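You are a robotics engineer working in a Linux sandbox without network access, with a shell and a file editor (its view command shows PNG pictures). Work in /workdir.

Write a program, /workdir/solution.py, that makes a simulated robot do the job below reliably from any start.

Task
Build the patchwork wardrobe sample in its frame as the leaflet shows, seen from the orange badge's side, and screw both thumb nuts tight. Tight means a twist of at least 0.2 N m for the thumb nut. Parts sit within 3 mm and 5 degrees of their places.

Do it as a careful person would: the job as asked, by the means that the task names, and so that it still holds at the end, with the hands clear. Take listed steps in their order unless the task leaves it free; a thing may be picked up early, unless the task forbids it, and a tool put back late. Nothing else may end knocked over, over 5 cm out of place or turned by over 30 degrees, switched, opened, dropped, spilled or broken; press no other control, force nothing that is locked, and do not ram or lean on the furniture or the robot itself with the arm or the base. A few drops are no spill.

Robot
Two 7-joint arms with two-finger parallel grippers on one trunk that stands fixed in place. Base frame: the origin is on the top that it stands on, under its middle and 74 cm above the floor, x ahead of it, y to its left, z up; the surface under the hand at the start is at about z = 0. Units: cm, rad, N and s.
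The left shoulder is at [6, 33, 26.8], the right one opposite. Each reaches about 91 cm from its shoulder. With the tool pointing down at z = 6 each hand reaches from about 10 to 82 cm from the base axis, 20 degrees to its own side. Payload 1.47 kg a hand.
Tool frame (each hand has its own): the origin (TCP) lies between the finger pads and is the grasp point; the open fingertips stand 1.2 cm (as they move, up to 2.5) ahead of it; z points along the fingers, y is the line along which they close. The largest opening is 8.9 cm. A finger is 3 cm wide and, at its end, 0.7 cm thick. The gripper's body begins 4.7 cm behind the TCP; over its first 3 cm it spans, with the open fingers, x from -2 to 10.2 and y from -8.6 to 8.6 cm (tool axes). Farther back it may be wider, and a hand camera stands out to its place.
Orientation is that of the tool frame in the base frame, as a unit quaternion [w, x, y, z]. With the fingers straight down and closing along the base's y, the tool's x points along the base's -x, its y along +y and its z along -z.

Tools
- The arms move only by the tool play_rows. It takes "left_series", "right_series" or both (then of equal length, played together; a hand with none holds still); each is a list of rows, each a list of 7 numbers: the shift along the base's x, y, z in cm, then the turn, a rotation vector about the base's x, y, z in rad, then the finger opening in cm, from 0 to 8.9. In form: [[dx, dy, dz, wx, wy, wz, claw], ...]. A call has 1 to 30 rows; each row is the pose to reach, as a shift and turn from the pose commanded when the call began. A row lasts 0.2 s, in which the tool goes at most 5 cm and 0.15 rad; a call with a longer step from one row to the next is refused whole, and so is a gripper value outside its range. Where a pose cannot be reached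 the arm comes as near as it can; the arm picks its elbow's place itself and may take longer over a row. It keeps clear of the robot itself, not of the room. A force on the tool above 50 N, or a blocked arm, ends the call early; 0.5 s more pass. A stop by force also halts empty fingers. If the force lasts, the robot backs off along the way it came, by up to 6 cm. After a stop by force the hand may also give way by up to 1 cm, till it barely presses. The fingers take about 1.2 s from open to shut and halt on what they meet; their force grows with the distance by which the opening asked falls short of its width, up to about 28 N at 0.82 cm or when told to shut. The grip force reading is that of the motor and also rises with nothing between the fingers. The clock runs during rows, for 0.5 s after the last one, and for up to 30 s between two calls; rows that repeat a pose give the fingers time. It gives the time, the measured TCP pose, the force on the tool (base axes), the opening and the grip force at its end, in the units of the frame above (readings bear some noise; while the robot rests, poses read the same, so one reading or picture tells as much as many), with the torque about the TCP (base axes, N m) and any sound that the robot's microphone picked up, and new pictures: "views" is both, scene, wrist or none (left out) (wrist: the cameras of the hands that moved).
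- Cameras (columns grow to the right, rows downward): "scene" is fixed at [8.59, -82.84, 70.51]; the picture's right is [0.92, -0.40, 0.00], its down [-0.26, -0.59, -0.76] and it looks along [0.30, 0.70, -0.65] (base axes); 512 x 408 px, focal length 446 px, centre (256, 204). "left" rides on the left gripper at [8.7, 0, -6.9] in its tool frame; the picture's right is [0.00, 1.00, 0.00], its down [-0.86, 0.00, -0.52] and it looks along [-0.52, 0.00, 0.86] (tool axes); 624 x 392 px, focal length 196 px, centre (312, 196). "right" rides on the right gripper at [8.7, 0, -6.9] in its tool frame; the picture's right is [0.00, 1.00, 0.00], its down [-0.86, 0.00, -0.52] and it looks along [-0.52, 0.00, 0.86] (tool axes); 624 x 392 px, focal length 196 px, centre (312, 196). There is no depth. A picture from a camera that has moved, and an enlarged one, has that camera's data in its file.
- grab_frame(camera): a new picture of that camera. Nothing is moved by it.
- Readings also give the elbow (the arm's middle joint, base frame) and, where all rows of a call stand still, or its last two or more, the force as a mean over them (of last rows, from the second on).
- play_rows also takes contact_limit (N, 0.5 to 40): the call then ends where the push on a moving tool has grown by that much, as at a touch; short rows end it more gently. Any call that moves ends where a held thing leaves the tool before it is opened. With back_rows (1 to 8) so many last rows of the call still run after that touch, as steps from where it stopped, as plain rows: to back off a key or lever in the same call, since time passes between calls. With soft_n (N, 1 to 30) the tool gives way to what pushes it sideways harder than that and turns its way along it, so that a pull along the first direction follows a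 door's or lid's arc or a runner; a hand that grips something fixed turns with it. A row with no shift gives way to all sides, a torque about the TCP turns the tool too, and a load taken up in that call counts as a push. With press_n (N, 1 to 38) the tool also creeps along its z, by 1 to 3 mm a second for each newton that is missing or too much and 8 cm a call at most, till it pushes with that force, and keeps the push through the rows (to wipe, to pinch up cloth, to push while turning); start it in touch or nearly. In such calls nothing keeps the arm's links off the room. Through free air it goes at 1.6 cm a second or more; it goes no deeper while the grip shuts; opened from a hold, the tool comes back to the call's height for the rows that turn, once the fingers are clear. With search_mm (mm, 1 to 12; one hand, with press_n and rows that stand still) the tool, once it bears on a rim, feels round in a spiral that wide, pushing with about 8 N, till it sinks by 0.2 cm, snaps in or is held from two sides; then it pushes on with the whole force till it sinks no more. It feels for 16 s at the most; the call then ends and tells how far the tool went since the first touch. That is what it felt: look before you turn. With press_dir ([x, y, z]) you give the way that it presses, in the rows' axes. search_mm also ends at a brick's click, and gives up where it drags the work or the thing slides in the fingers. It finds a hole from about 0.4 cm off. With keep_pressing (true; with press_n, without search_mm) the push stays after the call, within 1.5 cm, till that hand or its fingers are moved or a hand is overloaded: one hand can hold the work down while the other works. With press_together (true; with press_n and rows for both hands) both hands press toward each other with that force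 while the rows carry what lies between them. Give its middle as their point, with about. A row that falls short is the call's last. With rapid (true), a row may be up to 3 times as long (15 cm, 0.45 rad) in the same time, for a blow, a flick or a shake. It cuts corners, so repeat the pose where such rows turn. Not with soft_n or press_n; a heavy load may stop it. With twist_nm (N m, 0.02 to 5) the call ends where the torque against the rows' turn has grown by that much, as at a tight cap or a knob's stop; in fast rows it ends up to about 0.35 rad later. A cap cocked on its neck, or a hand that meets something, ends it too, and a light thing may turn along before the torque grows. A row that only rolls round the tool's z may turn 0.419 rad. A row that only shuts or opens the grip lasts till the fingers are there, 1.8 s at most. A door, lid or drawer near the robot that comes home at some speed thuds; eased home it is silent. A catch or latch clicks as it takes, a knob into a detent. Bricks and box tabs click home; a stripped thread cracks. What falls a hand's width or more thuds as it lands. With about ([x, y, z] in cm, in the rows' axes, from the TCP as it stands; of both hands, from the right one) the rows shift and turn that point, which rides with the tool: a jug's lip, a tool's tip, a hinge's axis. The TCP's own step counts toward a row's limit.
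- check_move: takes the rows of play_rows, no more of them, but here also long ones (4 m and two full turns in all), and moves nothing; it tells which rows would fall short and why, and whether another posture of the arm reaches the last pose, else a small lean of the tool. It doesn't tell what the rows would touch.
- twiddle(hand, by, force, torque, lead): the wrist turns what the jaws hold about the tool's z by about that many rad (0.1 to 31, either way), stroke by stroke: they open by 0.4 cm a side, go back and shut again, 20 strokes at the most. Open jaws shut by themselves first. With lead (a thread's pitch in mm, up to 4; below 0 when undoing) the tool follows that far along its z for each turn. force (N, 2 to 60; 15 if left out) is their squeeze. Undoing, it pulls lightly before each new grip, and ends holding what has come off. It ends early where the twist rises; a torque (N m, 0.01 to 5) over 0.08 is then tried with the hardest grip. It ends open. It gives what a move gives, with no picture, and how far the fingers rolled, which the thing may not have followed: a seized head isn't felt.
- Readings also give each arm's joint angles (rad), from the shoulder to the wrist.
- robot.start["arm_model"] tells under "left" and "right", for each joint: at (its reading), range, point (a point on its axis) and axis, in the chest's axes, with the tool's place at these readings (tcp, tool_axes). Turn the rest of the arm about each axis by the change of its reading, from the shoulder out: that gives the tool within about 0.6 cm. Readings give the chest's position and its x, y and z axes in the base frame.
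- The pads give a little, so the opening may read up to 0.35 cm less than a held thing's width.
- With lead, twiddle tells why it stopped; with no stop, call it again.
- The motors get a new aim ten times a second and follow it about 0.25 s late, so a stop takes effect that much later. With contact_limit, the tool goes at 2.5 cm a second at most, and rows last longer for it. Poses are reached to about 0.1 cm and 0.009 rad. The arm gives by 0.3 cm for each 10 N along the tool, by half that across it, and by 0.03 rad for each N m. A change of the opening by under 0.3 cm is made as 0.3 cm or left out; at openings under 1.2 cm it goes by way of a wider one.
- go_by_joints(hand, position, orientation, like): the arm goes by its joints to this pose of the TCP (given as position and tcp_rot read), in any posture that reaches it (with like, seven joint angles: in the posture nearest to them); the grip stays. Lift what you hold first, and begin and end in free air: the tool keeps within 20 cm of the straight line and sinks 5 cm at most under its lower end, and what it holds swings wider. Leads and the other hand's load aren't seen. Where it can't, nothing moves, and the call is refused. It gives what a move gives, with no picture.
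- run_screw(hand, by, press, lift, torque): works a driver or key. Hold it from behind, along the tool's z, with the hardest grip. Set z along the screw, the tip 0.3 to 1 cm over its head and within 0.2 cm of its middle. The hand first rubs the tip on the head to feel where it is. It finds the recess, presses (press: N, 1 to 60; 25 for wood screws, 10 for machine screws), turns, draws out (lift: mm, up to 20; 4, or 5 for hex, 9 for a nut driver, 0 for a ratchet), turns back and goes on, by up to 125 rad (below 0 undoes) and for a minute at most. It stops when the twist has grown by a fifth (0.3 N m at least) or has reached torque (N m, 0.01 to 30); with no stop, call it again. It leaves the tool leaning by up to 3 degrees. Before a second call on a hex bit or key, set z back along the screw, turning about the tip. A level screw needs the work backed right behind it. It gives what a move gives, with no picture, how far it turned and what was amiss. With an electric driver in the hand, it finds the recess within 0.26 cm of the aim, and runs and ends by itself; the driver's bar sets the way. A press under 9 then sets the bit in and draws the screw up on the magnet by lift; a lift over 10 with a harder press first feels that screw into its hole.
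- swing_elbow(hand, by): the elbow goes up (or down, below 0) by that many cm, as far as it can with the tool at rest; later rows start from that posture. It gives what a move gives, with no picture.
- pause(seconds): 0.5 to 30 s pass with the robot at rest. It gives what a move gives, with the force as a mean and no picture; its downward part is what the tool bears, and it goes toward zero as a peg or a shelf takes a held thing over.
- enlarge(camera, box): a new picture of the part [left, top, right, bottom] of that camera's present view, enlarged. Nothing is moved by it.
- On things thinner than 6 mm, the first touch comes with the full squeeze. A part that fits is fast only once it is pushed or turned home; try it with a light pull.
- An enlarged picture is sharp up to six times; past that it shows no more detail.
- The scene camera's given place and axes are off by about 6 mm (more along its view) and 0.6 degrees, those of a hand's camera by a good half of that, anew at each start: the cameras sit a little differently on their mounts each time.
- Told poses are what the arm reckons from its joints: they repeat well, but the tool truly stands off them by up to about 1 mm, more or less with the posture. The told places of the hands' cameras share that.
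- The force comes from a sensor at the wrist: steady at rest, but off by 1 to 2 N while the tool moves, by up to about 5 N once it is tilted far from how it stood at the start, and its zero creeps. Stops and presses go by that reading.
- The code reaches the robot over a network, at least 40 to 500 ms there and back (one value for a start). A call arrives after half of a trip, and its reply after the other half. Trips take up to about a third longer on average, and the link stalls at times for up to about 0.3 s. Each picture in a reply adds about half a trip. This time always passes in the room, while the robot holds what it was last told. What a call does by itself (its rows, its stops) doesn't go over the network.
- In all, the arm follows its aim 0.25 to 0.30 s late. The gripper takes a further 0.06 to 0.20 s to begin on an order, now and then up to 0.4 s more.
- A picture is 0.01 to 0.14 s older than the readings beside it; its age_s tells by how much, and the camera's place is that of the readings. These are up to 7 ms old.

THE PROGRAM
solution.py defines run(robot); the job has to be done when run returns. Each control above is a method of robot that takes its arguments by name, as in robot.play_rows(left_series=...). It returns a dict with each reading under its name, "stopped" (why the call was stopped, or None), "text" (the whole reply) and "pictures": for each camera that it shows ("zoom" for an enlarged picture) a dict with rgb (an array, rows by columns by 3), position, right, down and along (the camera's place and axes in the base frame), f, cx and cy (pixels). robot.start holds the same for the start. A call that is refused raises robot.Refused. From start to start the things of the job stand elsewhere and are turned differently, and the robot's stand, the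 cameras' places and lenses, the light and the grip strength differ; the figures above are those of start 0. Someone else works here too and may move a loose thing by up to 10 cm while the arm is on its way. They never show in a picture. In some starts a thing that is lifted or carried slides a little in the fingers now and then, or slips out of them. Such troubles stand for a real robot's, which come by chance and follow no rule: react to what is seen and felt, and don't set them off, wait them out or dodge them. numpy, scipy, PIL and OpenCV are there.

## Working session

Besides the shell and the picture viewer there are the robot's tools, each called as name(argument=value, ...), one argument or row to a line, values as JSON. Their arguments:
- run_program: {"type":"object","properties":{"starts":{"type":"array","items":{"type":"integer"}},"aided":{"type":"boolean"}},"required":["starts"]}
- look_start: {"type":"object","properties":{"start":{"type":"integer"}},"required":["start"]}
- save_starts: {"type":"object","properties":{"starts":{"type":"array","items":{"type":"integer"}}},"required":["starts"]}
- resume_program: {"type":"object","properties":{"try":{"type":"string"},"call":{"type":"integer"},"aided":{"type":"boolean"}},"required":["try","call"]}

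Start 0 reads:
time: 0.0
left_position: [39.13, 24.7, 33.9]
left_tcp_rot: [0.0, 0.0, 1.0, 0.0]
left_wrist_force: [0.0, 0.0, 0.0]
left_torque: [0.0, 0.0, 0.0]
left_finger_gap: 8.88
left_grasp_force: 0.1
left_joint angles: [0.613, -0.487, -0.279, 2.162, -0.131, 1.45, -2.763]
left_elbow: [-0.8, 39.5, 55.1]
right_position: [36.65, -13.98, 31.32]
right_tcp_rot: [0.0, 0.0, 1.0, -0.001]
right_wrist_force: [0.0, 0.0, 0.0]
right_torque: [0.0, 0.0, 0.0]
right_finger_gap: 8.88
right_grasp_force: 0.0
right_joint angles: [1.098, -0.452, -0.436, 2.185, -0.19, 1.375, -2.403]
right_elbow: [4.11, -41.61, 55.19]
chest position: [0.02, 0.01, 26.78]
chest axes: [[1.0, 0.0004, 0.0], [-0.0004, 1.0, 0.0], [0.0, 0.0, 1.0]]
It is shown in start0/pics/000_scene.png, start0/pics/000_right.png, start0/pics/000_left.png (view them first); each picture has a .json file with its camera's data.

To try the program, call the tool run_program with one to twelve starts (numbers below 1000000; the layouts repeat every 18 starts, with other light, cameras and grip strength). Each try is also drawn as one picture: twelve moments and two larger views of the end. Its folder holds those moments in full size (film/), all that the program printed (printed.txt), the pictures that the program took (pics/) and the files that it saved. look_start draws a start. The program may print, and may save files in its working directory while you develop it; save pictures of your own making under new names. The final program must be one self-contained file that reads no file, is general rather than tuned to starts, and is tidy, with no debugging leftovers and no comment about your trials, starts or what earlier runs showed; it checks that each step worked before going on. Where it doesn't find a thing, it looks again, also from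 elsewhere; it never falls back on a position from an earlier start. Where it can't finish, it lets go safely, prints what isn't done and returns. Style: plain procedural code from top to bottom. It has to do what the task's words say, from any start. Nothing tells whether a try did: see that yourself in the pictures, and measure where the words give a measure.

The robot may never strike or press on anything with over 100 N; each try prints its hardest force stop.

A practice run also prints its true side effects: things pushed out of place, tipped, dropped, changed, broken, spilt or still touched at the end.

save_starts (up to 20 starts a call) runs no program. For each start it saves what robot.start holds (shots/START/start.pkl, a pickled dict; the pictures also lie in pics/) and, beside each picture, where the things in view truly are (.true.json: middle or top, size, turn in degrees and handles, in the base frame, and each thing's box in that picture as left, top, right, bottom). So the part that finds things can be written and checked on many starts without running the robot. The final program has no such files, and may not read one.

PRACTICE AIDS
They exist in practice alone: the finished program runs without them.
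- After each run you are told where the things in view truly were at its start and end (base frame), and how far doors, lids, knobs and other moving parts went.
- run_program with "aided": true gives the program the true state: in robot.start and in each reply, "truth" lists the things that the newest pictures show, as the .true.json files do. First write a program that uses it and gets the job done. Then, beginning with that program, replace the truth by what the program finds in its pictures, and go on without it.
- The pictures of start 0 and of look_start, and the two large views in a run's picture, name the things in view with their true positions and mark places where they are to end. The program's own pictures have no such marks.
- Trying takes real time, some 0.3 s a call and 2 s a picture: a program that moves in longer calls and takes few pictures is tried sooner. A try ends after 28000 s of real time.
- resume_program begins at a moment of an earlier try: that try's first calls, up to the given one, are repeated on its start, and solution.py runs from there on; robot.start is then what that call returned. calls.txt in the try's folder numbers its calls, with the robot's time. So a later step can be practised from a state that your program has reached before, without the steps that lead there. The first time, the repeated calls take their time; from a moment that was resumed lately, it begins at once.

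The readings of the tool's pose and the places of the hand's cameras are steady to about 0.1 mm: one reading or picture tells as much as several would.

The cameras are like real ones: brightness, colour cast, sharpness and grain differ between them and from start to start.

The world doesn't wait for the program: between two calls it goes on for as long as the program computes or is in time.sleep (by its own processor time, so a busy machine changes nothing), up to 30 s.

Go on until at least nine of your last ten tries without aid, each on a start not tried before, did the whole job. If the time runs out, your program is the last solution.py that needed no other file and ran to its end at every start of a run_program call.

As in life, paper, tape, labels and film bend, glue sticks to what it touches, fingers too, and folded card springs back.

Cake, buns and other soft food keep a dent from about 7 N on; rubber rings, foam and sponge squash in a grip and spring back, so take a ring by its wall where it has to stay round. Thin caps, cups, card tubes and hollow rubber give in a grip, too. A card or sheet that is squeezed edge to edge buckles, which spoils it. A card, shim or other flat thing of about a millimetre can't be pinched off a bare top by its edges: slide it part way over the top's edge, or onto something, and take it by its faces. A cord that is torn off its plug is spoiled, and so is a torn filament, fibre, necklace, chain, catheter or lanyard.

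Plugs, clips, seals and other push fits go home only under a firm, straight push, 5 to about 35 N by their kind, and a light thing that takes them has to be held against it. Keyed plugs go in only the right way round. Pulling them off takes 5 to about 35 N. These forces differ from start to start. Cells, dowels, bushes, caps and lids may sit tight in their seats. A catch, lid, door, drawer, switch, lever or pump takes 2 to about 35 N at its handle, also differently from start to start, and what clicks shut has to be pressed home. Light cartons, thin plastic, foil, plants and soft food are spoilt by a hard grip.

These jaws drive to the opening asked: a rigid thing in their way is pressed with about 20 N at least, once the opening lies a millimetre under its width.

```bash
cd /workdir; ls -laR . | head -50; for f in start0/pics/*.json; do echo $f; cat $f; echo; done; nproc; free -g; python3 --version; pip list 2>/dev/null
```

```text
.:
total 16
drwxr-xr-x  4 agent agent 4096 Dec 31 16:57 .
drwxr-xr-x 22 root  root  4096 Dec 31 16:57 ..
drwxr-xr-x  2 agent agent 4096 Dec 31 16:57 pics
drwxr-xr-x  3 agent agent 4096 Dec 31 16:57 start0

./pics:
total 8
drwxr-xr-x 2 agent agent 4096 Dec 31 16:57 .
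drwxr-xr-x 4 agent agent 4096 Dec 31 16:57 ..

./start0:
total 12
drwxr-xr-x 3 agent agent 4096 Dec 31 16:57 .
drwxr-xr-x 4 agent agent 4096 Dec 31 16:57 ..
drwxr-xr-x 2 agent agent 4096 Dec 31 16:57 pics

./start0/pics:
total 1024
drwxr-xr-x 2 agent agent   4096 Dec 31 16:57 .
drwxr-xr-x 3 agent agent   4096 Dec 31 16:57 ..
-rw-r--r-- 1 agent agent    192 Jan  1  1970 000_left.json
-rw-r--r-- 1 agent agent 337011 Jan  1  1970 000_left.png
-rw-r--r-- 1 agent agent    192 Jan  1  1970 000_right.json
-rw-r--r-- 1 agent agent 319292 Jan  1  1970 000_right.png
-rw-r--r-- 1 agent agent    194 Jan  1  1970 000_scene.json
-rw-r--r-- 1 agent agent 366138 Jan  1  1970 000_scene.png
start0/pics/000_left.json
{"position": [30.55, 24.74, 40.77], "right": [-0.0012, 1.0, 0.0003], "down": [0.8564, 0.0009, 0.5163], "along": [0.5163, 0.0009, -0.8564], "f": 196.0, "cx": 312.0, "cy": 196.0, "age_s": 0.043}
start0/pics/000_right.json
{"position": [27.93, -13.96, 38.26], "right": [-0.0015, 1.0, -0.0002], "down": [0.8566, 0.0013, 0.516], "along": [0.516, 0.0006, -0.8566], "f": 196.0, "cx": 312.0, "cy": 196.0, "age_s": 0.024}
start0/pics/000_scene.json
{"position": [8.59, -82.84, 70.51], "right": [0.9179, -0.3969, 0.0], "down": [-0.2572, -0.5947, -0.7617], "along": [0.3023, 0.6991, -0.648], "f": 446.3, "cx": 256.0, "cy": 204.0, "age_s": 0.033}
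2
               total        used        free      shared  buff/cache   available
Mem:               3           0           3           0           0           3
Swap:              0           0           0
Python 3.13.15
```

View /workdir/start0/pics/000_scene.png

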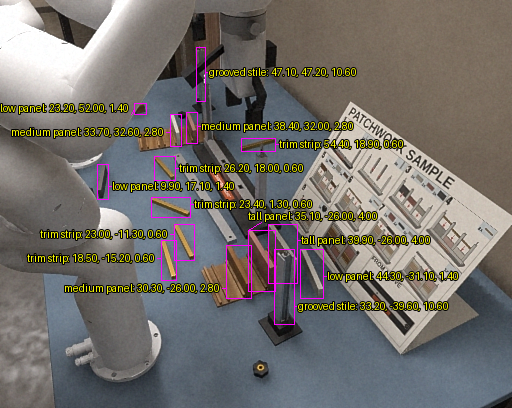

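View /workdir/start0/pics/000_right.png

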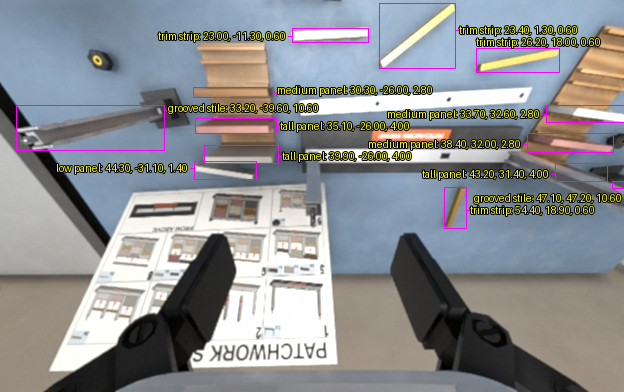

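View /workdir/start0/pics/000_left.png

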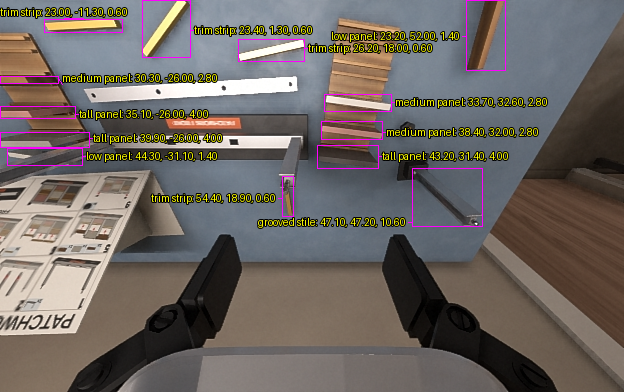

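save_starts(
  starts=[0,1,2,3,4,5,6,7,8,9,10,11,12,13,14,15,16,17],
)

```text
shots/0: start.pkl, pics/000_scene.true.json, pics/000_right.true.json, pics/000_left.true.json
shots/1: start.pkl, pics/000_scene.true.json, pics/000_right.true.json, pics/000_left.true.json
shots/2: start.pkl, pics/000_scene.true.json, pics/000_right.true.json, pics/000_left.true.json
shots/3: start.pkl, pics/000_scene.true.json, pics/000_right.true.json, pics/000_left.true.json
shots/4: start.pkl, pics/000_scene.true.json, pics/000_right.true.json, pics/000_left.true.json
shots/5: start.pkl, pics/000_scene.true.json, pics/000_right.true.json, pics/000_left.true.json
shots/6: start.pkl, pics/000_scene.true.json, pics/000_right.true.json, pics/000_left.true.json
shots/7: start.pkl, pics/000_scene.true.json, pics/000_right.true.json, pics/000_left.true.json
shots/8: start.pkl, pics/000_scene.true.json, pics/000_right.true.json, pics/000_left.true.json
shots/9: start.pkl, pics/000_scene.true.json, pics/000_right.true.json, pics/000_left.true.json
shots/10: start.pkl, pics/000_scene.true.json, pics/000_right.true.json, pics/000_left.true.json
shots/11: start.pkl, pics/000_scene.true.json, pics/000_right.true.json, pics/000_left.true.json
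shots/12: start.pkl, pics/000_scene.true.json, pics/000_right.true.json, pics/000_left.true.json
shots/13: start.pkl, pics/000_scene.true.json, pics/000_right.true.json, pics/000_left.true.json
shots/14: start.pkl, pics/000_scene.true.json, pics/000_right.true.json, pics/000_left.true.json
shots/15: start.pkl, pics/000_scene.true.json, pics/000_right.true.json, pics/000_left.true.json
shots/16: start.pkl, pics/000_scene.true.json, pics/000_right.true.json, pics/000_left.true.json
shots/17: start.pkl, pics/000_scene.true.json, pics/000_right.true.json, pics/000_left.true.json
```

```bash
cd /workdir; ls -R shots | head -30; python3 -c "
import numpy, scipy, cv2, PIL; print(numpy.__version__, scipy.__version__, cv2.__version__, PIL.__version__)"; for f in shots/0/pics/*.true.json; do echo $f; cat $f; echo; done
```

```text
shots:
0
1
10
11
12
13
14
15
16
17
2
3
4
5
6
7
8
9

shots/0:
pics
start.pkl

shots/0/pics:
000_left.json
000_left.png
000_left.true.json
000_right.json
000_right.png
2.3.5 1.16.1 4.12.0 12.3.0
shots/0/pics/000_left.true.json
{"time_s": 0.0, "things": [{"name": "grooved stile", "centre": [47.1, 47.2, 10.6], "size": [2.0, 1.9, 19.6], "yaw": -84.0, "tilt": 0, "foot_top_z": [0.8, 20.4], "box": [412, 168, 482, 226]}, {"name": "grooved stile", "centre": [33.2, -39.6, 10.6], "size": [2.0, 1.9, 19.6], "yaw": -83.0, "tilt": 0, "foot_top_z": [0.8, 20.4]}, {"name": "tall panel", "centre": [43.2, 31.4, 4.0], "size": [11.0, 1.0, 6.8], "yaw": -97.0, "tilt": 0, "foot_top_z": [0.6, 7.4], "box": [317, 145, 378, 168]}, {"name": "trim strip", "centre": [26.2, 18.0, 0.6], "size": [11.0, 1.0, 1.2], "yaw": -80.0, "tilt": 0, "foot_top_z": [0.0, 1.2], "box": [238, 39, 304, 61]}, {"name": "medium panel", "centre": [30.3, -26.0, 2.8], "size": [11.0, 1.0, 4.4], "yaw": -90.0, "tilt":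 0, "foot_top_z": [0.6, 5.0], "box": [0, 76, 58, 83]}, {"name": "trim strip", "centre": [23.0, -11.3, 0.6], "size": [11.0, 1.0, 1.2], "yaw": -88.0, "tilt": 0, "foot_top_z": [0.0, 1.2], "box": [44, 19, 122, 32]}, {"name": "low panel", "centre": [44.3, -31.1, 1.4], "size": [11.0, 1.0, 2.8], "yaw": -100.0, "tilt": 0, "foot_top_z": [0.0, 2.8], "box": [7, 148, 82, 165]}, {"name": "medium panel", "centre": [38.4, 32.0, 2.8], "size": [11.0, 1.0, 4.4], "yaw": -97.0, "tilt": 0, "foot_top_z": [0.6, 5.0], "box": [321, 121, 382, 139]}, {"name": "trim strip", "centre": [18.5, -15.2, 0.6], "size": [11.0, 1.0, 1.2], "yaw": -93.0, "tilt": 0, "foot_top_z": [0.0, 1.2]}, {"name": "tall panel", "centre": [39.9, -26.0, 4.0], "size": [11.0, 1.0, 6.8], "yaw": -90.0, "tilt": 0, "foot_top_z": [0.6, 7.4], "box": [0, 132, 89, 147]}, {"name": "trim strip", "centre": [54.4, 18.9, 0.6], "size": [11.0, 1.0, 1.2], "yaw": 4.0, "tilt": 0, "foot_top_z": [0.0, 1.2], "box": [282, 176, 293, 216]}, {"name": "low panel", "centre": [9.9, 17.1, 1.4], "size": [11.0, 1.0, 2.8], "yaw": 75.0, "tilt": 0, "foot_top_z": [0.0, 2.8]}, {"name": "medium panel", "centre": [33.7, 32.6, 2.8], "size": [11.0, 1.0, 4.4], "yaw": -97.0, "tilt": 0, "foot_top_z": [0.6, 5.0], "box": [324, 94, 391, 111]}, {"name": "trim strip", "centre": [23.4, 1.3, 0.6], "size": [11.0, 1.0, 1.2], "yaw": 127.0, "tilt": 0, "foot_top_z": [0.0, 1.2], "box": [142, 0, 190, 57]}, {"name": "low panel", "centre": [23.2, 52.0, 1.4], "size": [11.0, 1.0, 2.8], "yaw": -175.0, "tilt": 0, "foot_top_z": [0.0, 2.8], "box": [466, 0, 505, 70]}, {"name": "tall panel", "centre": [35.1, -26.0, 4.0], "size": [11.0, 1.0, 6.8], "yaw": -90.0, "tilt": 0, "foot_top_z": [0.6, 7.4], "box": [0, 106, 75, 118]}]}
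shots/0/pics/000_right.true.json
{"time_s": 0.0, "things": [{"name": "grooved stile", "centre": [47.1, 47.2, 10.6], "size": [2.0, 1.9, 19.6], "yaw": -84.0, "tilt": 0, "foot_top_z": [0.8, 20.4], "box": [612, 181, 624, 188]}, {"name": "grooved stile", "centre": [33.2, -39.6, 10.6], "size": [2.0, 1.9, 19.6], "yaw": -83.0, "tilt": 0, "foot_top_z": [0.8, 20.4], "box": [16, 105, 164, 150]}, {"name": "tall panel", "centre": [43.2, 31.4, 4.0], "size": [11.0, 1.0, 6.8], "yaw": -97.0, "tilt": 0, "foot_top_z": [0.6, 7.4], "box": [555, 163, 607, 181]}, {"name": "trim strip", "centre": [26.2, 18.0, 0.6], "size": [11.0, 1.0, 1.2], "yaw": -80.0, "tilt": 0, "foot_top_z": [0.0, 1.2], "box": [476, 48, 559, 72]}, {"name": "medium panel", "centre": [30.3, -26.0, 2.8], "size": [11.0, 1.0, 4.4], "yaw": -90.0, "tilt": 0, "foot_top_z": [0.6, 5.0], "box": [193, 87, 273, 97]}, {"name": "trim strip", "centre": [23.0, -11.3, 0.6], "size": [11.0, 1.0, 1.2], "yaw": -88.0, "tilt": 0, "foot_top_z": [0.0, 1.2], "box": [292, 28, 368, 42]}, {"name": "low panel", "centre": [44.3, -31.1, 1.4], "size": [11.0, 1.0, 2.8], "yaw": -100.0, "tilt": 0, "foot_top_z": [0.0, 2.8], "box": [194, 161, 256, 179]}, {"name": "medium panel", "centre": [38.4, 32.0, 2.8], "size": [11.0, 1.0, 4.4], "yaw": -97.0, "tilt": 0, "foot_top_z": [0.6, 5.0], "box": [527, 133, 613, 152]}, {"name": "trim strip", "centre": [18.5, -15.2, 0.6], "size": [11.0, 1.0, 1.2], "yaw": -93.0, "tilt": 0, "foot_top_z": [0.0, 1.2]}, {"name": "tall panel", "centre": [39.9, -26.0, 4.0], "size": [11.0, 1.0, 6.8], "yaw": -90.0, "tilt": 0, "foot_top_z": [0.6, 7.4], "box": [204, 145, 278, 163]}, {"name": "trim strip", "centre": [54.4, 18.9, 0.6], "size": [11.0, 1.0, 1.2], "yaw": 4.0, "tilt": 0, "foot_top_z": [0.0, 1.2], "box": [444, 187, 466, 228]}, {"name": "low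 panel", "centre": [9.9, 17.1, 1.4], "size": [11.0, 1.0, 2.8], "yaw": 75.0, "tilt": 0, "foot_top_z": [0.0, 2.8]}, {"name": "medium panel", "centre": [33.7, 32.6, 2.8], "size": [11.0, 1.0, 4.4], "yaw": -97.0, "tilt": 0, "foot_top_z": [0.6, 5.0], "box": [546, 105, 624, 122]}, {"name": "trim strip", "centre": [23.4, 1.3, 0.6], "size": [11.0, 1.0, 1.2], "yaw": 127.0, "tilt": 0, "foot_top_z": [0.0, 1.2], "box": [379, 3, 455, 68]}, {"name": "low panel", "centre": [23.2, 52.0, 1.4], "size": [11.0, 1.0, 2.8], "yaw": -175.0, "tilt": 0, "foot_top_z": [0.0, 2.8]}, {"name": "tall panel", "centre": [35.1, -26.0, 4.0], "size": [11.0, 1.0, 6.8], "yaw": -90.0, "tilt": 0, "foot_top_z": [0.6, 7.4], "box": [195, 118, 276, 133]}]}
shots/0/pics/000_scene.true.json
{"time_s": 0.0, "things": [{"name": "grooved stile", "centre": [47.1, 47.2, 10.6], "size": [2.0, 1.9, 19.6], "yaw": -84.0, "tilt": 0, "foot_top_z": [0.8, 20.4], "box": [196, 47, 205, 101]}, {"name": "grooved stile", "centre": [33.2, -39.6, 10.6], "size": [2.0, 1.9, 19.6], "yaw": -83.0, "tilt": 0, "foot_top_z": [0.8, 20.4], "box": [274, 249, 294, 324]}, {"name": "tall panel", "centre": [43.2, 31.4, 4.0], "size": [11.0, 1.0, 6.8], "yaw": -97.0, "tilt": 0, "foot_top_z": [0.6, 7.4]}, {"name": "trim strip", "centre": [26.2, 18.0, 0.6], "size": [11.0, 1.0, 1.2], "yaw": -80.0, "tilt": 0, "foot_top_z": [0.0, 1.2], "box": [154, 156, 175, 180]}, {"name": "medium panel", "centre": [30.3, -26.0, 2.8], "size": [11.0, 1.0, 4.4], "yaw": -90.0, "tilt": 0, "foot_top_z": [0.6, 5.0], "box": [226, 245, 251, 298]}, {"name": "trim strip", "centre": [23.0, -11.3, 0.6], "size": [11.0, 1.0, 1.2], "yaw": -88.0, "tilt": 0, "foot_top_z": [0.0, 1.2], "box": [174, 224, 194, 260]}, {"name": "low panel", "centre": [44.3, -31.1, 1.4], "size": [11.0, 1.0, 2.8], "yaw":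 -100.0, "tilt": 0, "foot_top_z": [0.0, 2.8], "box": [300, 249, 323, 298]}, {"name": "medium panel", "centre": [38.4, 32.0, 2.8], "size": [11.0, 1.0, 4.4], "yaw": -97.0, "tilt": 0, "foot_top_z": [0.6, 5.0], "box": [186, 112, 197, 143]}, {"name": "trim strip", "centre": [18.5, -15.2, 0.6], "size": [11.0, 1.0, 1.2], "yaw": -93.0, "tilt": 0, "foot_top_z": [0.0, 1.2], "box": [161, 240, 176, 280]}, {"name": "tall panel", "centre": [39.9, -26.0, 4.0], "size": [11.0, 1.0, 6.8], "yaw": -90.0, "tilt": 0, "foot_top_z": [0.6, 7.4], "box": [268, 224, 297, 283]}, {"name": "trim strip", "centre": [54.4, 18.9, 0.6], "size": [11.0, 1.0, 1.2], "yaw": 4.0, "tilt": 0, "foot_top_z": [0.0, 1.2], "box": [241, 138, 275, 151]}, {"name": "low panel", "centre": [9.9, 17.1, 1.4], "size": [11.0, 1.0, 2.8], "yaw": 75.0, "tilt": 0, "foot_top_z": [0.0, 2.8], "box": [97, 164, 108, 199]}, {"name": "medium panel", "centre": [33.7, 32.6, 2.8], "size": [11.0, 1.0, 4.4], "yaw": -97.0, "tilt": 0, "foot_top_z": [0.6, 5.0], "box": [170, 114, 181, 146]}, {"name": "trim strip", "centre": [23.4, 1.3, 0.6], "size": [11.0, 1.0, 1.2], "yaw": 127.0, "tilt": 0, "foot_top_z": [0.0, 1.2], "box": [151, 197, 190, 217]}, {"name": "low panel", "centre": [23.2, 52.0, 1.4], "size": [11.0, 1.0, 2.8], "yaw": -175.0, "tilt": 0, "foot_top_z": [0.0, 2.8], "box": [134, 103, 146, 114]}, {"name": "tall panel", "centre": [35.1, -26.0, 4.0], "size": [11.0, 1.0, 6.8], "yaw": -90.0, "tilt": 0, "foot_top_z": [0.6, 7.4], "box": [248, 230, 275, 291]}]}
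```

```bash
cd /workdir; cat > /tmp/p.py <<'E'
import pickle, numpy as np
s=pickle.load(open('shots/0/start.pkl','rb'))
for k,v in s.items():
    if k=='pictures':
        for c,p in v.items(): print(c,{kk:(vv.shape if kk=='rgb' else vv) for kk,vv in p.items()})
    else: print(k,':',v)
from PIL import Image
for j in range(3):
    W=Image.new('RGB',(512*3,408*2))
    for i in range(6):
        W.paste(Image.open(f'shots/{j*6+i}/pics/000_scene.png'),(512*(i%3),408*(i//3)))
    W.save(f'/tmp/sc{j}.png')
E
python3 /tmp/p.py
```

```text
stopped : None
text : time: 0.0
left_position: [39.13, 24.7, 33.9]
left_tcp_rot: [0.0, 0.0, 1.0, 0.0]
left_wrist_force: [0.0, 0.0, 0.0]
left_torque: [0.0, 0.0, 0.0]
left_finger_gap: 8.88
left_grasp_force: 0.1
left_joint angles: [0.613, -0.487, -0.279, 2.162, -0.131, 1.45, -2.763]
left_elbow: [-0.8, 39.5, 55.1]
right_position: [36.65, -13.98, 31.32]
right_tcp_rot: [0.0, 0.0, 1.0, -0.001]
right_wrist_force: [0.0, 0.0, 0.0]
right_torque: [0.0, 0.0, 0.0]
right_finger_gap: 8.88
right_grasp_force: 0.0
right_joint angles: [1.098, -0.452, -0.436, 2.185, -0.19, 1.375, -2.403]
right_elbow: [4.11, -41.61, 55.19]
chest position: [0.02, 0.01, 26.78]
chest axes: [[1.0, 0.0004, 0.0], [-0.0004, 1.0, 0.0], [0.0, 0.0, 1.0]]
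time : 0.0
left_position : [39.13, 24.7, 33.9]
left_tcp_rot : [0.0, 0.0, 1.0, 0.0]
left_wrist_force : [0.0, 0.0, 0.0]
left_torque : [0.0, 0.0, 0.0]
left_finger_gap : 8.88
left_grasp_force : 0.1
left_joint angles : [0.613, -0.487, -0.279, 2.162, -0.131, 1.45, -2.763]
left_elbow : [-0.8, 39.5, 55.1]
right_position : [36.65, -13.98, 31.32]
right_tcp_rot : [0.0, 0.0, 1.0, -0.001]
right_wrist_force : [0.0, 0.0, 0.0]
right_torque : [0.0, 0.0, 0.0]
right_finger_gap : 8.88
right_grasp_force : 0.0
right_joint angles : [1.098, -0.452, -0.436, 2.185, -0.19, 1.375, -2.403]
right_elbow : [4.11, -41.61, 55.19]
chest position : [0.02, 0.01, 26.78]
chest axes : [[1.0, 0.0004, 0.0], [-0.0004, 1.0, 0.0], [0.0, 0.0, 1.0]]
scene {'position': array([  8.59, -82.84,  70.51]), 'right': array([ 0.9179, -0.3969,  0.    ]), 'down': array([-0.2572, -0.5947, -0.7617]), 'along': array([ 0.3023,  0.6991, -0.648 ]), 'f': 446.3, 'cx': 256.0, 'cy': 204.0, 'age_s': 0.033, 'rgb': (408, 512, 3)}
right {'position': array([ 27.93, -13.96,  38.26]), 'right': array([-1.5e-03,  1.0e+00, -2.0e-04]), 'down': array([0.8566, 0.0013, 0.516 ]), 'along': array([ 5.160e-01,  6.000e-04, -8.566e-01]), 'f': 196.0, 'cx': 312.0, 'cy': 196.0, 'age_s': 0.024, 'rgb': (392, 624, 3)}
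left {'position': array([30.55, 24.74, 40.77]), 'right': array([-1.2e-03,  1.0e+00,  3.0e-04]), 'down': array([0.8564, 0.0009, 0.5163]), 'along': array([ 0.5163,  0.0009, -0.8564]), 'f': 196.0, 'cx': 312.0, 'cy': 196.0, 'age_s': 0.043, 'rgb': (392, 624, 3)}
arm_model : {'left': {'at': [0.61174, -0.48677, -0.27908, 2.16299, -0.13038, 1.45002, -2.76233], 'range': [[-3.05433, 3.05433], [-2.02458, 2.05949], [-3.05433, 3.05433], [-0.05236, 3.15905], [-3.05433, 3.05433], [-1.65806, 3.10669], [-3.05433, 3.05433]], 'point': [[6.0, 33.0, 0.0], [6.0, 33.0, 0.0], [-5.22, 40.87, 25.9], [-0.74, 39.49, 28.26], [32.08, 27.49, 31.77], [32.08, 27.49, 31.77], [39.14, 24.68, 22.07]], 'axis': [[0.0, 0.0, -1.0], [0.5743, 0.8186, 0.0], [0.3829, -0.2687, -0.8838], [0.3528, 0.9268, -0.1289], [-0.9221, 0.3677, 0.1202], [0.3704, 0.9289, 0.0003], [-0.0004, -0.0001, 1.0]], 'slides': [False, False, False, False, False, False, False], 'tcp': [39.15, 24.68, 7.09], 'tool_axes': [[-1.0, 0.0002, -0.0004], [0.0002, 1.0, 0.0001], [0.0004, 0.0001, -1.0]]}, 'right': {'at': [1.09764, -0.45221, -0.43616, 2.18533, -0.19042, 1.37497, -2.40367], 'range': [[-3.05433, 3.05433], [-2.02458, 2.05949], [-3.05433, 3.05433], [-0.05236, 3.15905], [-3.05433, 3.05433], [-1.65806, 3.10669], [-3.05433, 3.05433]], 'point': [[6.0, -33.0, 0.0], [6.0, -33.0, 0.0], [0.17, -44.4, 26.36], [4.09, -41.6, 28.44], [31.02, -19.08, 29.22], [31.02, -19.08, 29.22], [36.65, -13.97, 19.52]], 'axis': [[0.0, 0.0, 1.0], [-0.8901, 0.4557, 0.0], [-0.1991, -0.389, 0.8995], [-0.6336, 0.7513, 0.1846], [0.7256, 0.6599, -0.1951], [-0.6729, 0.7397, -0.001], [0.0002, -0.0011, -1.0]], 'slides': [False, False, False, False, False, False, False], 'tcp': [36.65, -13.99, 4.54], 'tool_axes': [[-1.0, -0.0002, -0.0002], [-0.0002, 1.0, -0.0011], [0.0002, -0.0011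, -1.0]]}}
```

View /tmp/sc0.png

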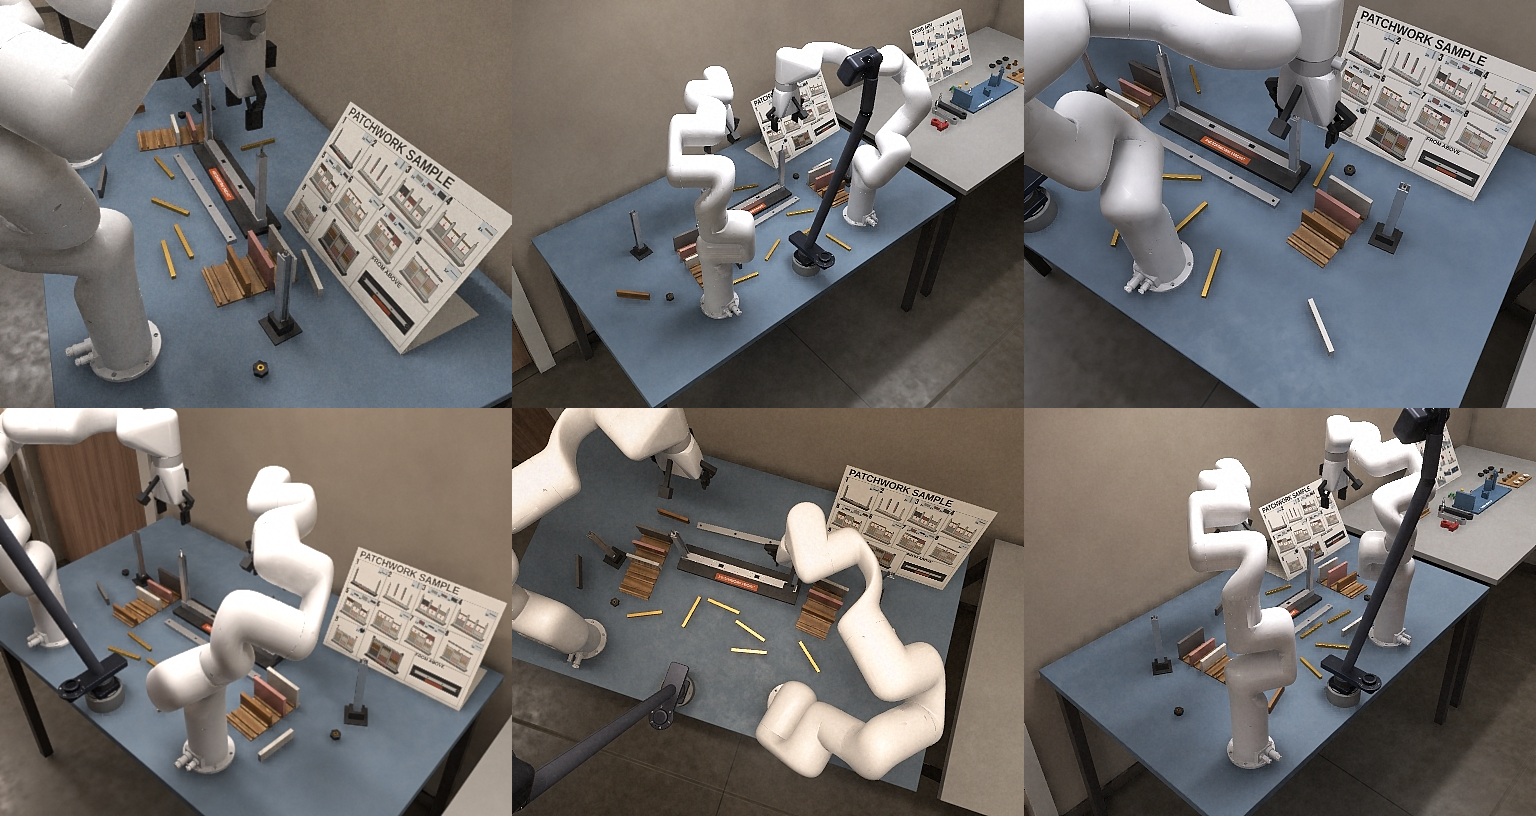

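View /tmp/sc1.png

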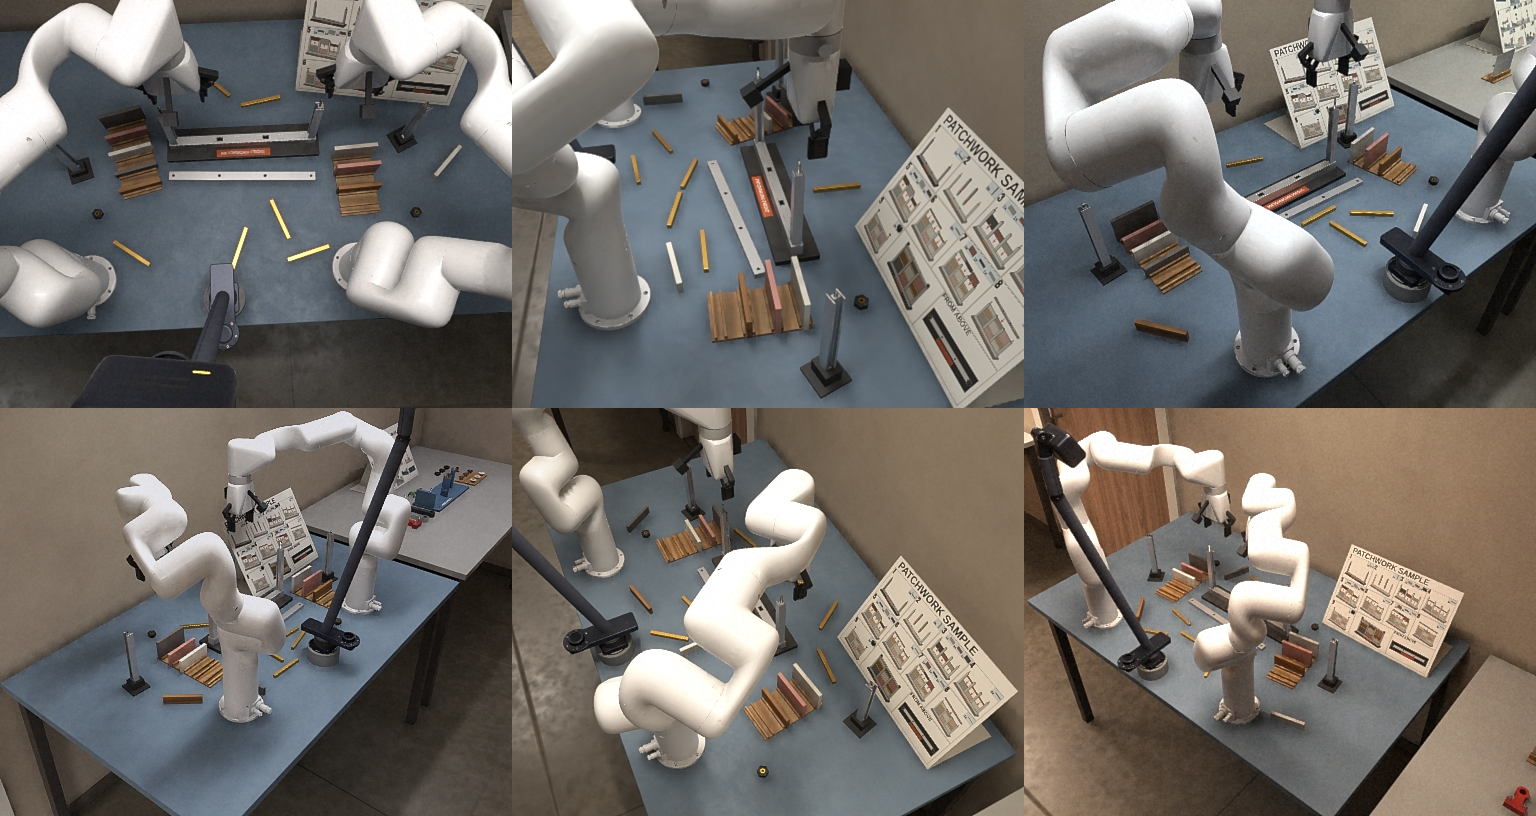

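View /tmp/sc2.png

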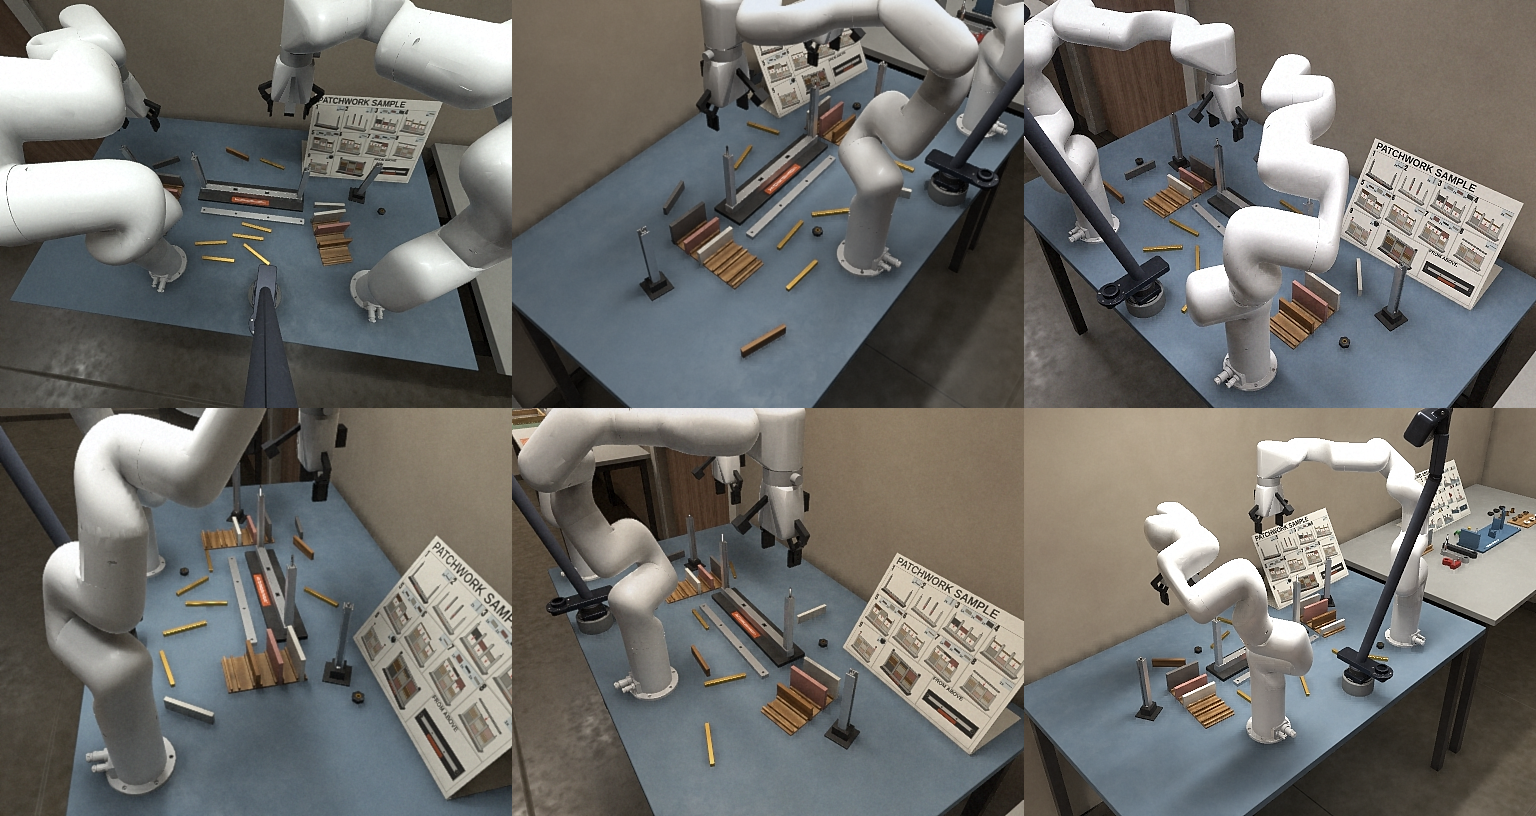

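```bash
cd /workdir; cat > solution.py <<'E'
import numpy as np
from PIL import Image
def run(robot):
    print(robot.start.get('truth'))
    for i,b in enumerate([[330,0,512,130],[300,0,512,200]]):
        r=robot.enlarge(camera='scene',box=b)
        print(r['text'])
        print({k:(v.shape if k=='rgb' else v) for k,v in r['pictures']['zoom'].items()})
    for b in [[40,180,340,380],[40,180,190,280],[190,180,340,280],[40,280,190,380],[190,280,340,380]]:
        r=robot.enlarge(camera='right',box=b)
        print({k:(v.shape if k=='rgb' else v) for k,v in r['pictures']['zoom'].items()})
E
```

```text
(no output)
```

run_program(
  starts=[2],
  aided=true,
)

```text
start 2: the program ran to its end; ended at 1 s after 7 calls; force stops 0; side effects: none; picture: runs/002_start2/film.png
truly, at the start (base frame, cm): grooved stile middle [35.9, 15.6, 10.6], turned -98.0 degrees; grooved stile middle [37.2, -69.6, 10.6], turned -85.0 degrees; tall panel middle [44.7, 4.6, 4.0], turned -90.0 degrees; trim strip middle [54.0, -3.3, 0.6], turned 50.0 degrees; medium panel middle [30.4, -57.5, 2.8], turned -97.0 degrees; trim strip middle [17.7, -30.5, 0.6], turned 173.0 degrees; low panel middle [11.9, -67.7, 1.4], turned -128.0 degrees; medium panel middle [39.9, 4.6, 2.8], turned -90.0 degrees; trim strip middle [45.9, -48.9, 0.6], turned -173.0 degrees; tall panel middle [39.9, -58.5, 4.0], turned -97.0 degrees; trim strip middle [25.4, -21.1, 0.6], turned 120.0 degrees; low panel middle [49.4, 9.0, 1.4], turned 98.0 degrees; medium panel middle [35.1, 4.6, 2.8], turned -90.0 degrees; trim strip middle [8.3, -18.6, 0.6], turned -153.0 degrees; low panel middle [17.4, -8.6, 1.4], turned 42.0 degrees; trim strip middle [9.8, -42.8, 0.6], turned 20.0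 degrees
truly, at the end (base frame, cm): grooved stile middle [35.9, 15.6, 10.6], turned -98.0 degrees; grooved stile middle [37.2, -69.6, 10.6], turned -85.0 degrees; tall panel middle [44.7, 4.6, 4.0], turned -90.0 degrees; trim strip middle [54.0, -3.3, 0.6], turned 50.0 degrees; medium panel middle [30.4, -57.5, 2.8], turned -97.0 degrees; trim strip middle [17.7, -30.5, 0.6], turned 173.0 degrees; low panel middle [11.9, -67.7, 1.4], turned -128.0 degrees; medium panel middle [39.9, 4.6, 2.8], turned -90.0 degrees; trim strip middle [45.9, -48.9, 0.6], turned -173.0 degrees; tall panel middle [39.9, -58.5, 4.0], turned -97.0 degrees; trim strip middle [25.4, -21.1, 0.6], turned 120.0 degrees; low panel middle [49.4, 9.0, 1.4], turned 98.0 degrees; medium panel middle [35.1, 4.6, 2.8], turned -90.0 degrees; trim strip middle [8.3, -18.6, 0.6], turned -153.0 degrees; low panel middle [17.4, -8.6, 1.4], turned 42.0 degrees; trim strip middle [9.8, -42.8, 0.6], turned 20.0 degrees
, 1.4], 'size': [11.0, 1.0, 2.8], 'yaw': 98.0, 'tilt': 0, 'foot_top_z': [0.0, 2.8]}, {'name': 'medium panel', 'centre': [35.1, 4.6, 2.8], 'size': [11.0, 1.0, 4.4], 'yaw': -90.0, 'tilt': 0, 'foot_top_z': [0.6, 5.0]}, {'name': 'trim strip', 'centre': [8.3, -18.6, 0.6], 'size': [11.0, 1.0, 1.2], 'yaw': -153.0, 'tilt': 0, 'foot_top_z': [0.0, 1.2]}, {'name': 'low panel', 'centre': [17.4, -8.6, 1.4], 'size': [11.0, 1.0, 2.8], 'yaw': 42.0, 'tilt': 0, 'foot_top_z': [0.0, 2.8]}, {'name': 'trim strip', 'centre': [9.8, -42.8, 0.6], 'size': [11.0, 1.0, 1.2], 'yaw': 20.0, 'tilt': 0, 'foot_top_z': [0.0, 1.2]}]
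2.81 times; it has an f, cx and cy of its own
{'position': array([-18.81, -78.43,  92.02]), 'right': array([ 0.5294, -0.8484,  0.    ]), 'down': array([-0.7052, -0.4401, -0.5559]), 'along': array([ 0.4716,  0.2943, -0.8312]), 'f': 1349.0, 'cx': -208.2, 'cy': 573.9, 'age_s': 0.024, 'rgb': (408, 512, 3)}
2.04 times; it has an f, cx and cy of its own
{'position': array([-18.81, -78.43,  92.02]), 'right': array([ 0.5294, -0.8484,  0.    ]), 'down': array([-0.7052, -0.4401, -0.5559]), 'along': array([ 0.4716,  0.2943, -0.8312]), 'f': 978.2, 'cx': -10.2, 'cy': 416.2, 'age_s': 0.044, 'rgb': (408, 512, 3)}
{'position': array([ 24.61, -50.58,  34.96]), 'right': array([-2.2e-03,  1.0e+00, -2.0e-04]), 'down': array([0.8563, 0.0021, 0.5166]), 'along': array([ 0.5166,  0.0009, -0.8563]), 'f': 384.2, 'cx': 551.1, 'cy': 31.4, 'age_s': 0.025, 'rgb': (392, 624, 3)}
{'position': array([ 24.61, -50.58,  34.96]), 'right': array([-2.1e-03,  1.0e+00, -2.0e-04]), 'down': array([0.8562, 0.002 , 0.5167]), 'along': array([ 0.5167,  0.0009, -0.8562]), 'f': 768.4, 'cx': 1084.2, 'cy': 62.7, 'age_s': 0.055, 'rgb': (392, 624, 3)}
{'position': array([ 24.61, -50.58,  34.96]), 'right': array([-2.1e-03,  1.0e+00, -2.0e-04]), 'down': array([0.8562, 0.002 , 0.5167]), 'along': array([ 0.5167,  0.0009, -0.8562]), 'f': 768.4, 'cx': 496.2, 'cy': 62.7, 'age_s': 0.041, 'rgb': (392, 624, 3)}
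{'position': array([ 24.62, -50.58,  34.96]), 'right': array([-2.1e-03,  1.0e+00, -2.0e-04]), 'down': array([0.8562, 0.002 , 0.5167]), 'along': array([ 0.5167,  0.0009, -0.8562]), 'f': 768.4, 'cx': 1084.2, 'cy': -329.3, 'age_s': 0.052, 'rgb': (392, 624, 3)}
{'position': array([ 24.62, -50.58,  34.97]), 'right': array([-2.1e-03,  1.0e+00, -3.0e-04]), 'down': array([0.8562, 0.002 , 0.5168]), 'along': array([ 5.168e-01,  8.000e-04, -8.562e-01]), 'f': 768.4, 'cx': 496.2, 'cy': -329.3, 'age_s': 0.048, 'rgb': (392, 624, 3)}
```

look_start(
  start=6,
)

```text
time: 0.0
left_position: [38.72, 6.2, 32.09]
left_tcp_rot: [0.001, -0.002, 1.0, -0.001]
left_wrist_force: [0.0, 0.0, 0.0]
left_torque: [0.0, 0.0, 0.0]
left_finger_gap: 8.88
left_grasp_force: 0.1
left_joint angles: [0.628, -0.194, 0.051, 1.981, 0.01, 1.351, -2.463]
left_elbow: [5.38, 33.11, 56.6]
right_position: [40.04, -29.69, 28.72]
right_tcp_rot: [0.0, -0.001, 1.0, 0.0]
right_wrist_force: [0.0, 0.0, 0.0]
right_torque: [0.0, 0.0, 0.0]
right_finger_gap: 8.88
right_grasp_force: 0.0
right_joint angles: [1.119, -0.712, -0.768, 2.286, -0.476, 1.429, -2.581]
right_elbow: [2.22, -49.29, 51.4]
chest position: [0.01, 0.01, 26.8]
chest axes: [[1.0, 0.0004, 0.0], [-0.0004, 1.0, 0.0], [0.0, 0.0, 1.0]]
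pictures: runs/003_start6/pics/000_scene.png, runs/003_start6/pics/000_right.png, runs/003_start6/pics/000_left.png
```

```bash
cd /workdir; ls -R runs; cat runs/002_start2/calls.txt; cat runs/002_start2/printed.txt | head -c 600
```

```text
runs:
002_start2
003_start6

runs/002_start2:
calls.txt
film
film.png
pics
printed.txt
solution.py

runs/002_start2/film:
00_0s.png
01_0s.png
02_0s.png
03_0s.png
04_0s.png
05_0s.png
06_1s.png
07_1s.png
08_1s.png
09_1s.png
10_1s.png
11_1s.png

runs/002_start2/pics:
000_left.json
000_left.png
000_right.json
000_right.png
000_scene.json
000_scene.png
001_zoom.json
001_zoom.png
002_zoom.json
002_zoom.png
003_zoom.json
003_zoom.png
004_zoom.json
004_zoom.png
005_zoom.json
005_zoom.png
006_zoom.json
006_zoom.png
007_zoom.json
007_zoom.png

runs/003_start6:
pics

runs/003_start6/pics:
000_left.json
000_left.png
000_right.json
000_right.png
000_scene.json
000_scene.png
1 0.1 s enlarge
2 0.2 s enlarge
3 0.3 s enlarge
4 0.5 s enlarge
5 0.6 s enlarge
6 0.7 s enlarge
7 0.8 s enlarge
[{'name': 'grooved stile', 'centre': [35.9, 15.6, 10.6], 'size': [2.0, 1.9, 19.6], 'yaw': -98.0, 'tilt': 0, 'foot_top_z': [0.8, 20.4]}, {'name': 'grooved stile', 'centre': [37.2, -69.6, 10.6], 'size': [2.0, 1.9, 19.6], 'yaw': -85.0, 'tilt': 0, 'foot_top_z': [0.8, 20.4]}, {'name': 'tall panel', 'centre': [44.7, 4.6, 4.0], 'size': [11.0, 1.0, 6.8], 'yaw': -90.0, 'tilt': 0, 'foot_top_z': [0.6, 7.4]}, {'name': 'trim strip', 'centre': [54.0, -3.3, 0.6], 'size': [11.0, 1.0, 1.2], 'yaw': 50.0, 'tilt': 0, 'foot_top_z': [0.0, 1.2]}, {'name': 'medium panel', 'centre': [30.4, -57.5, 2.8], 'size': [11.0, 
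```

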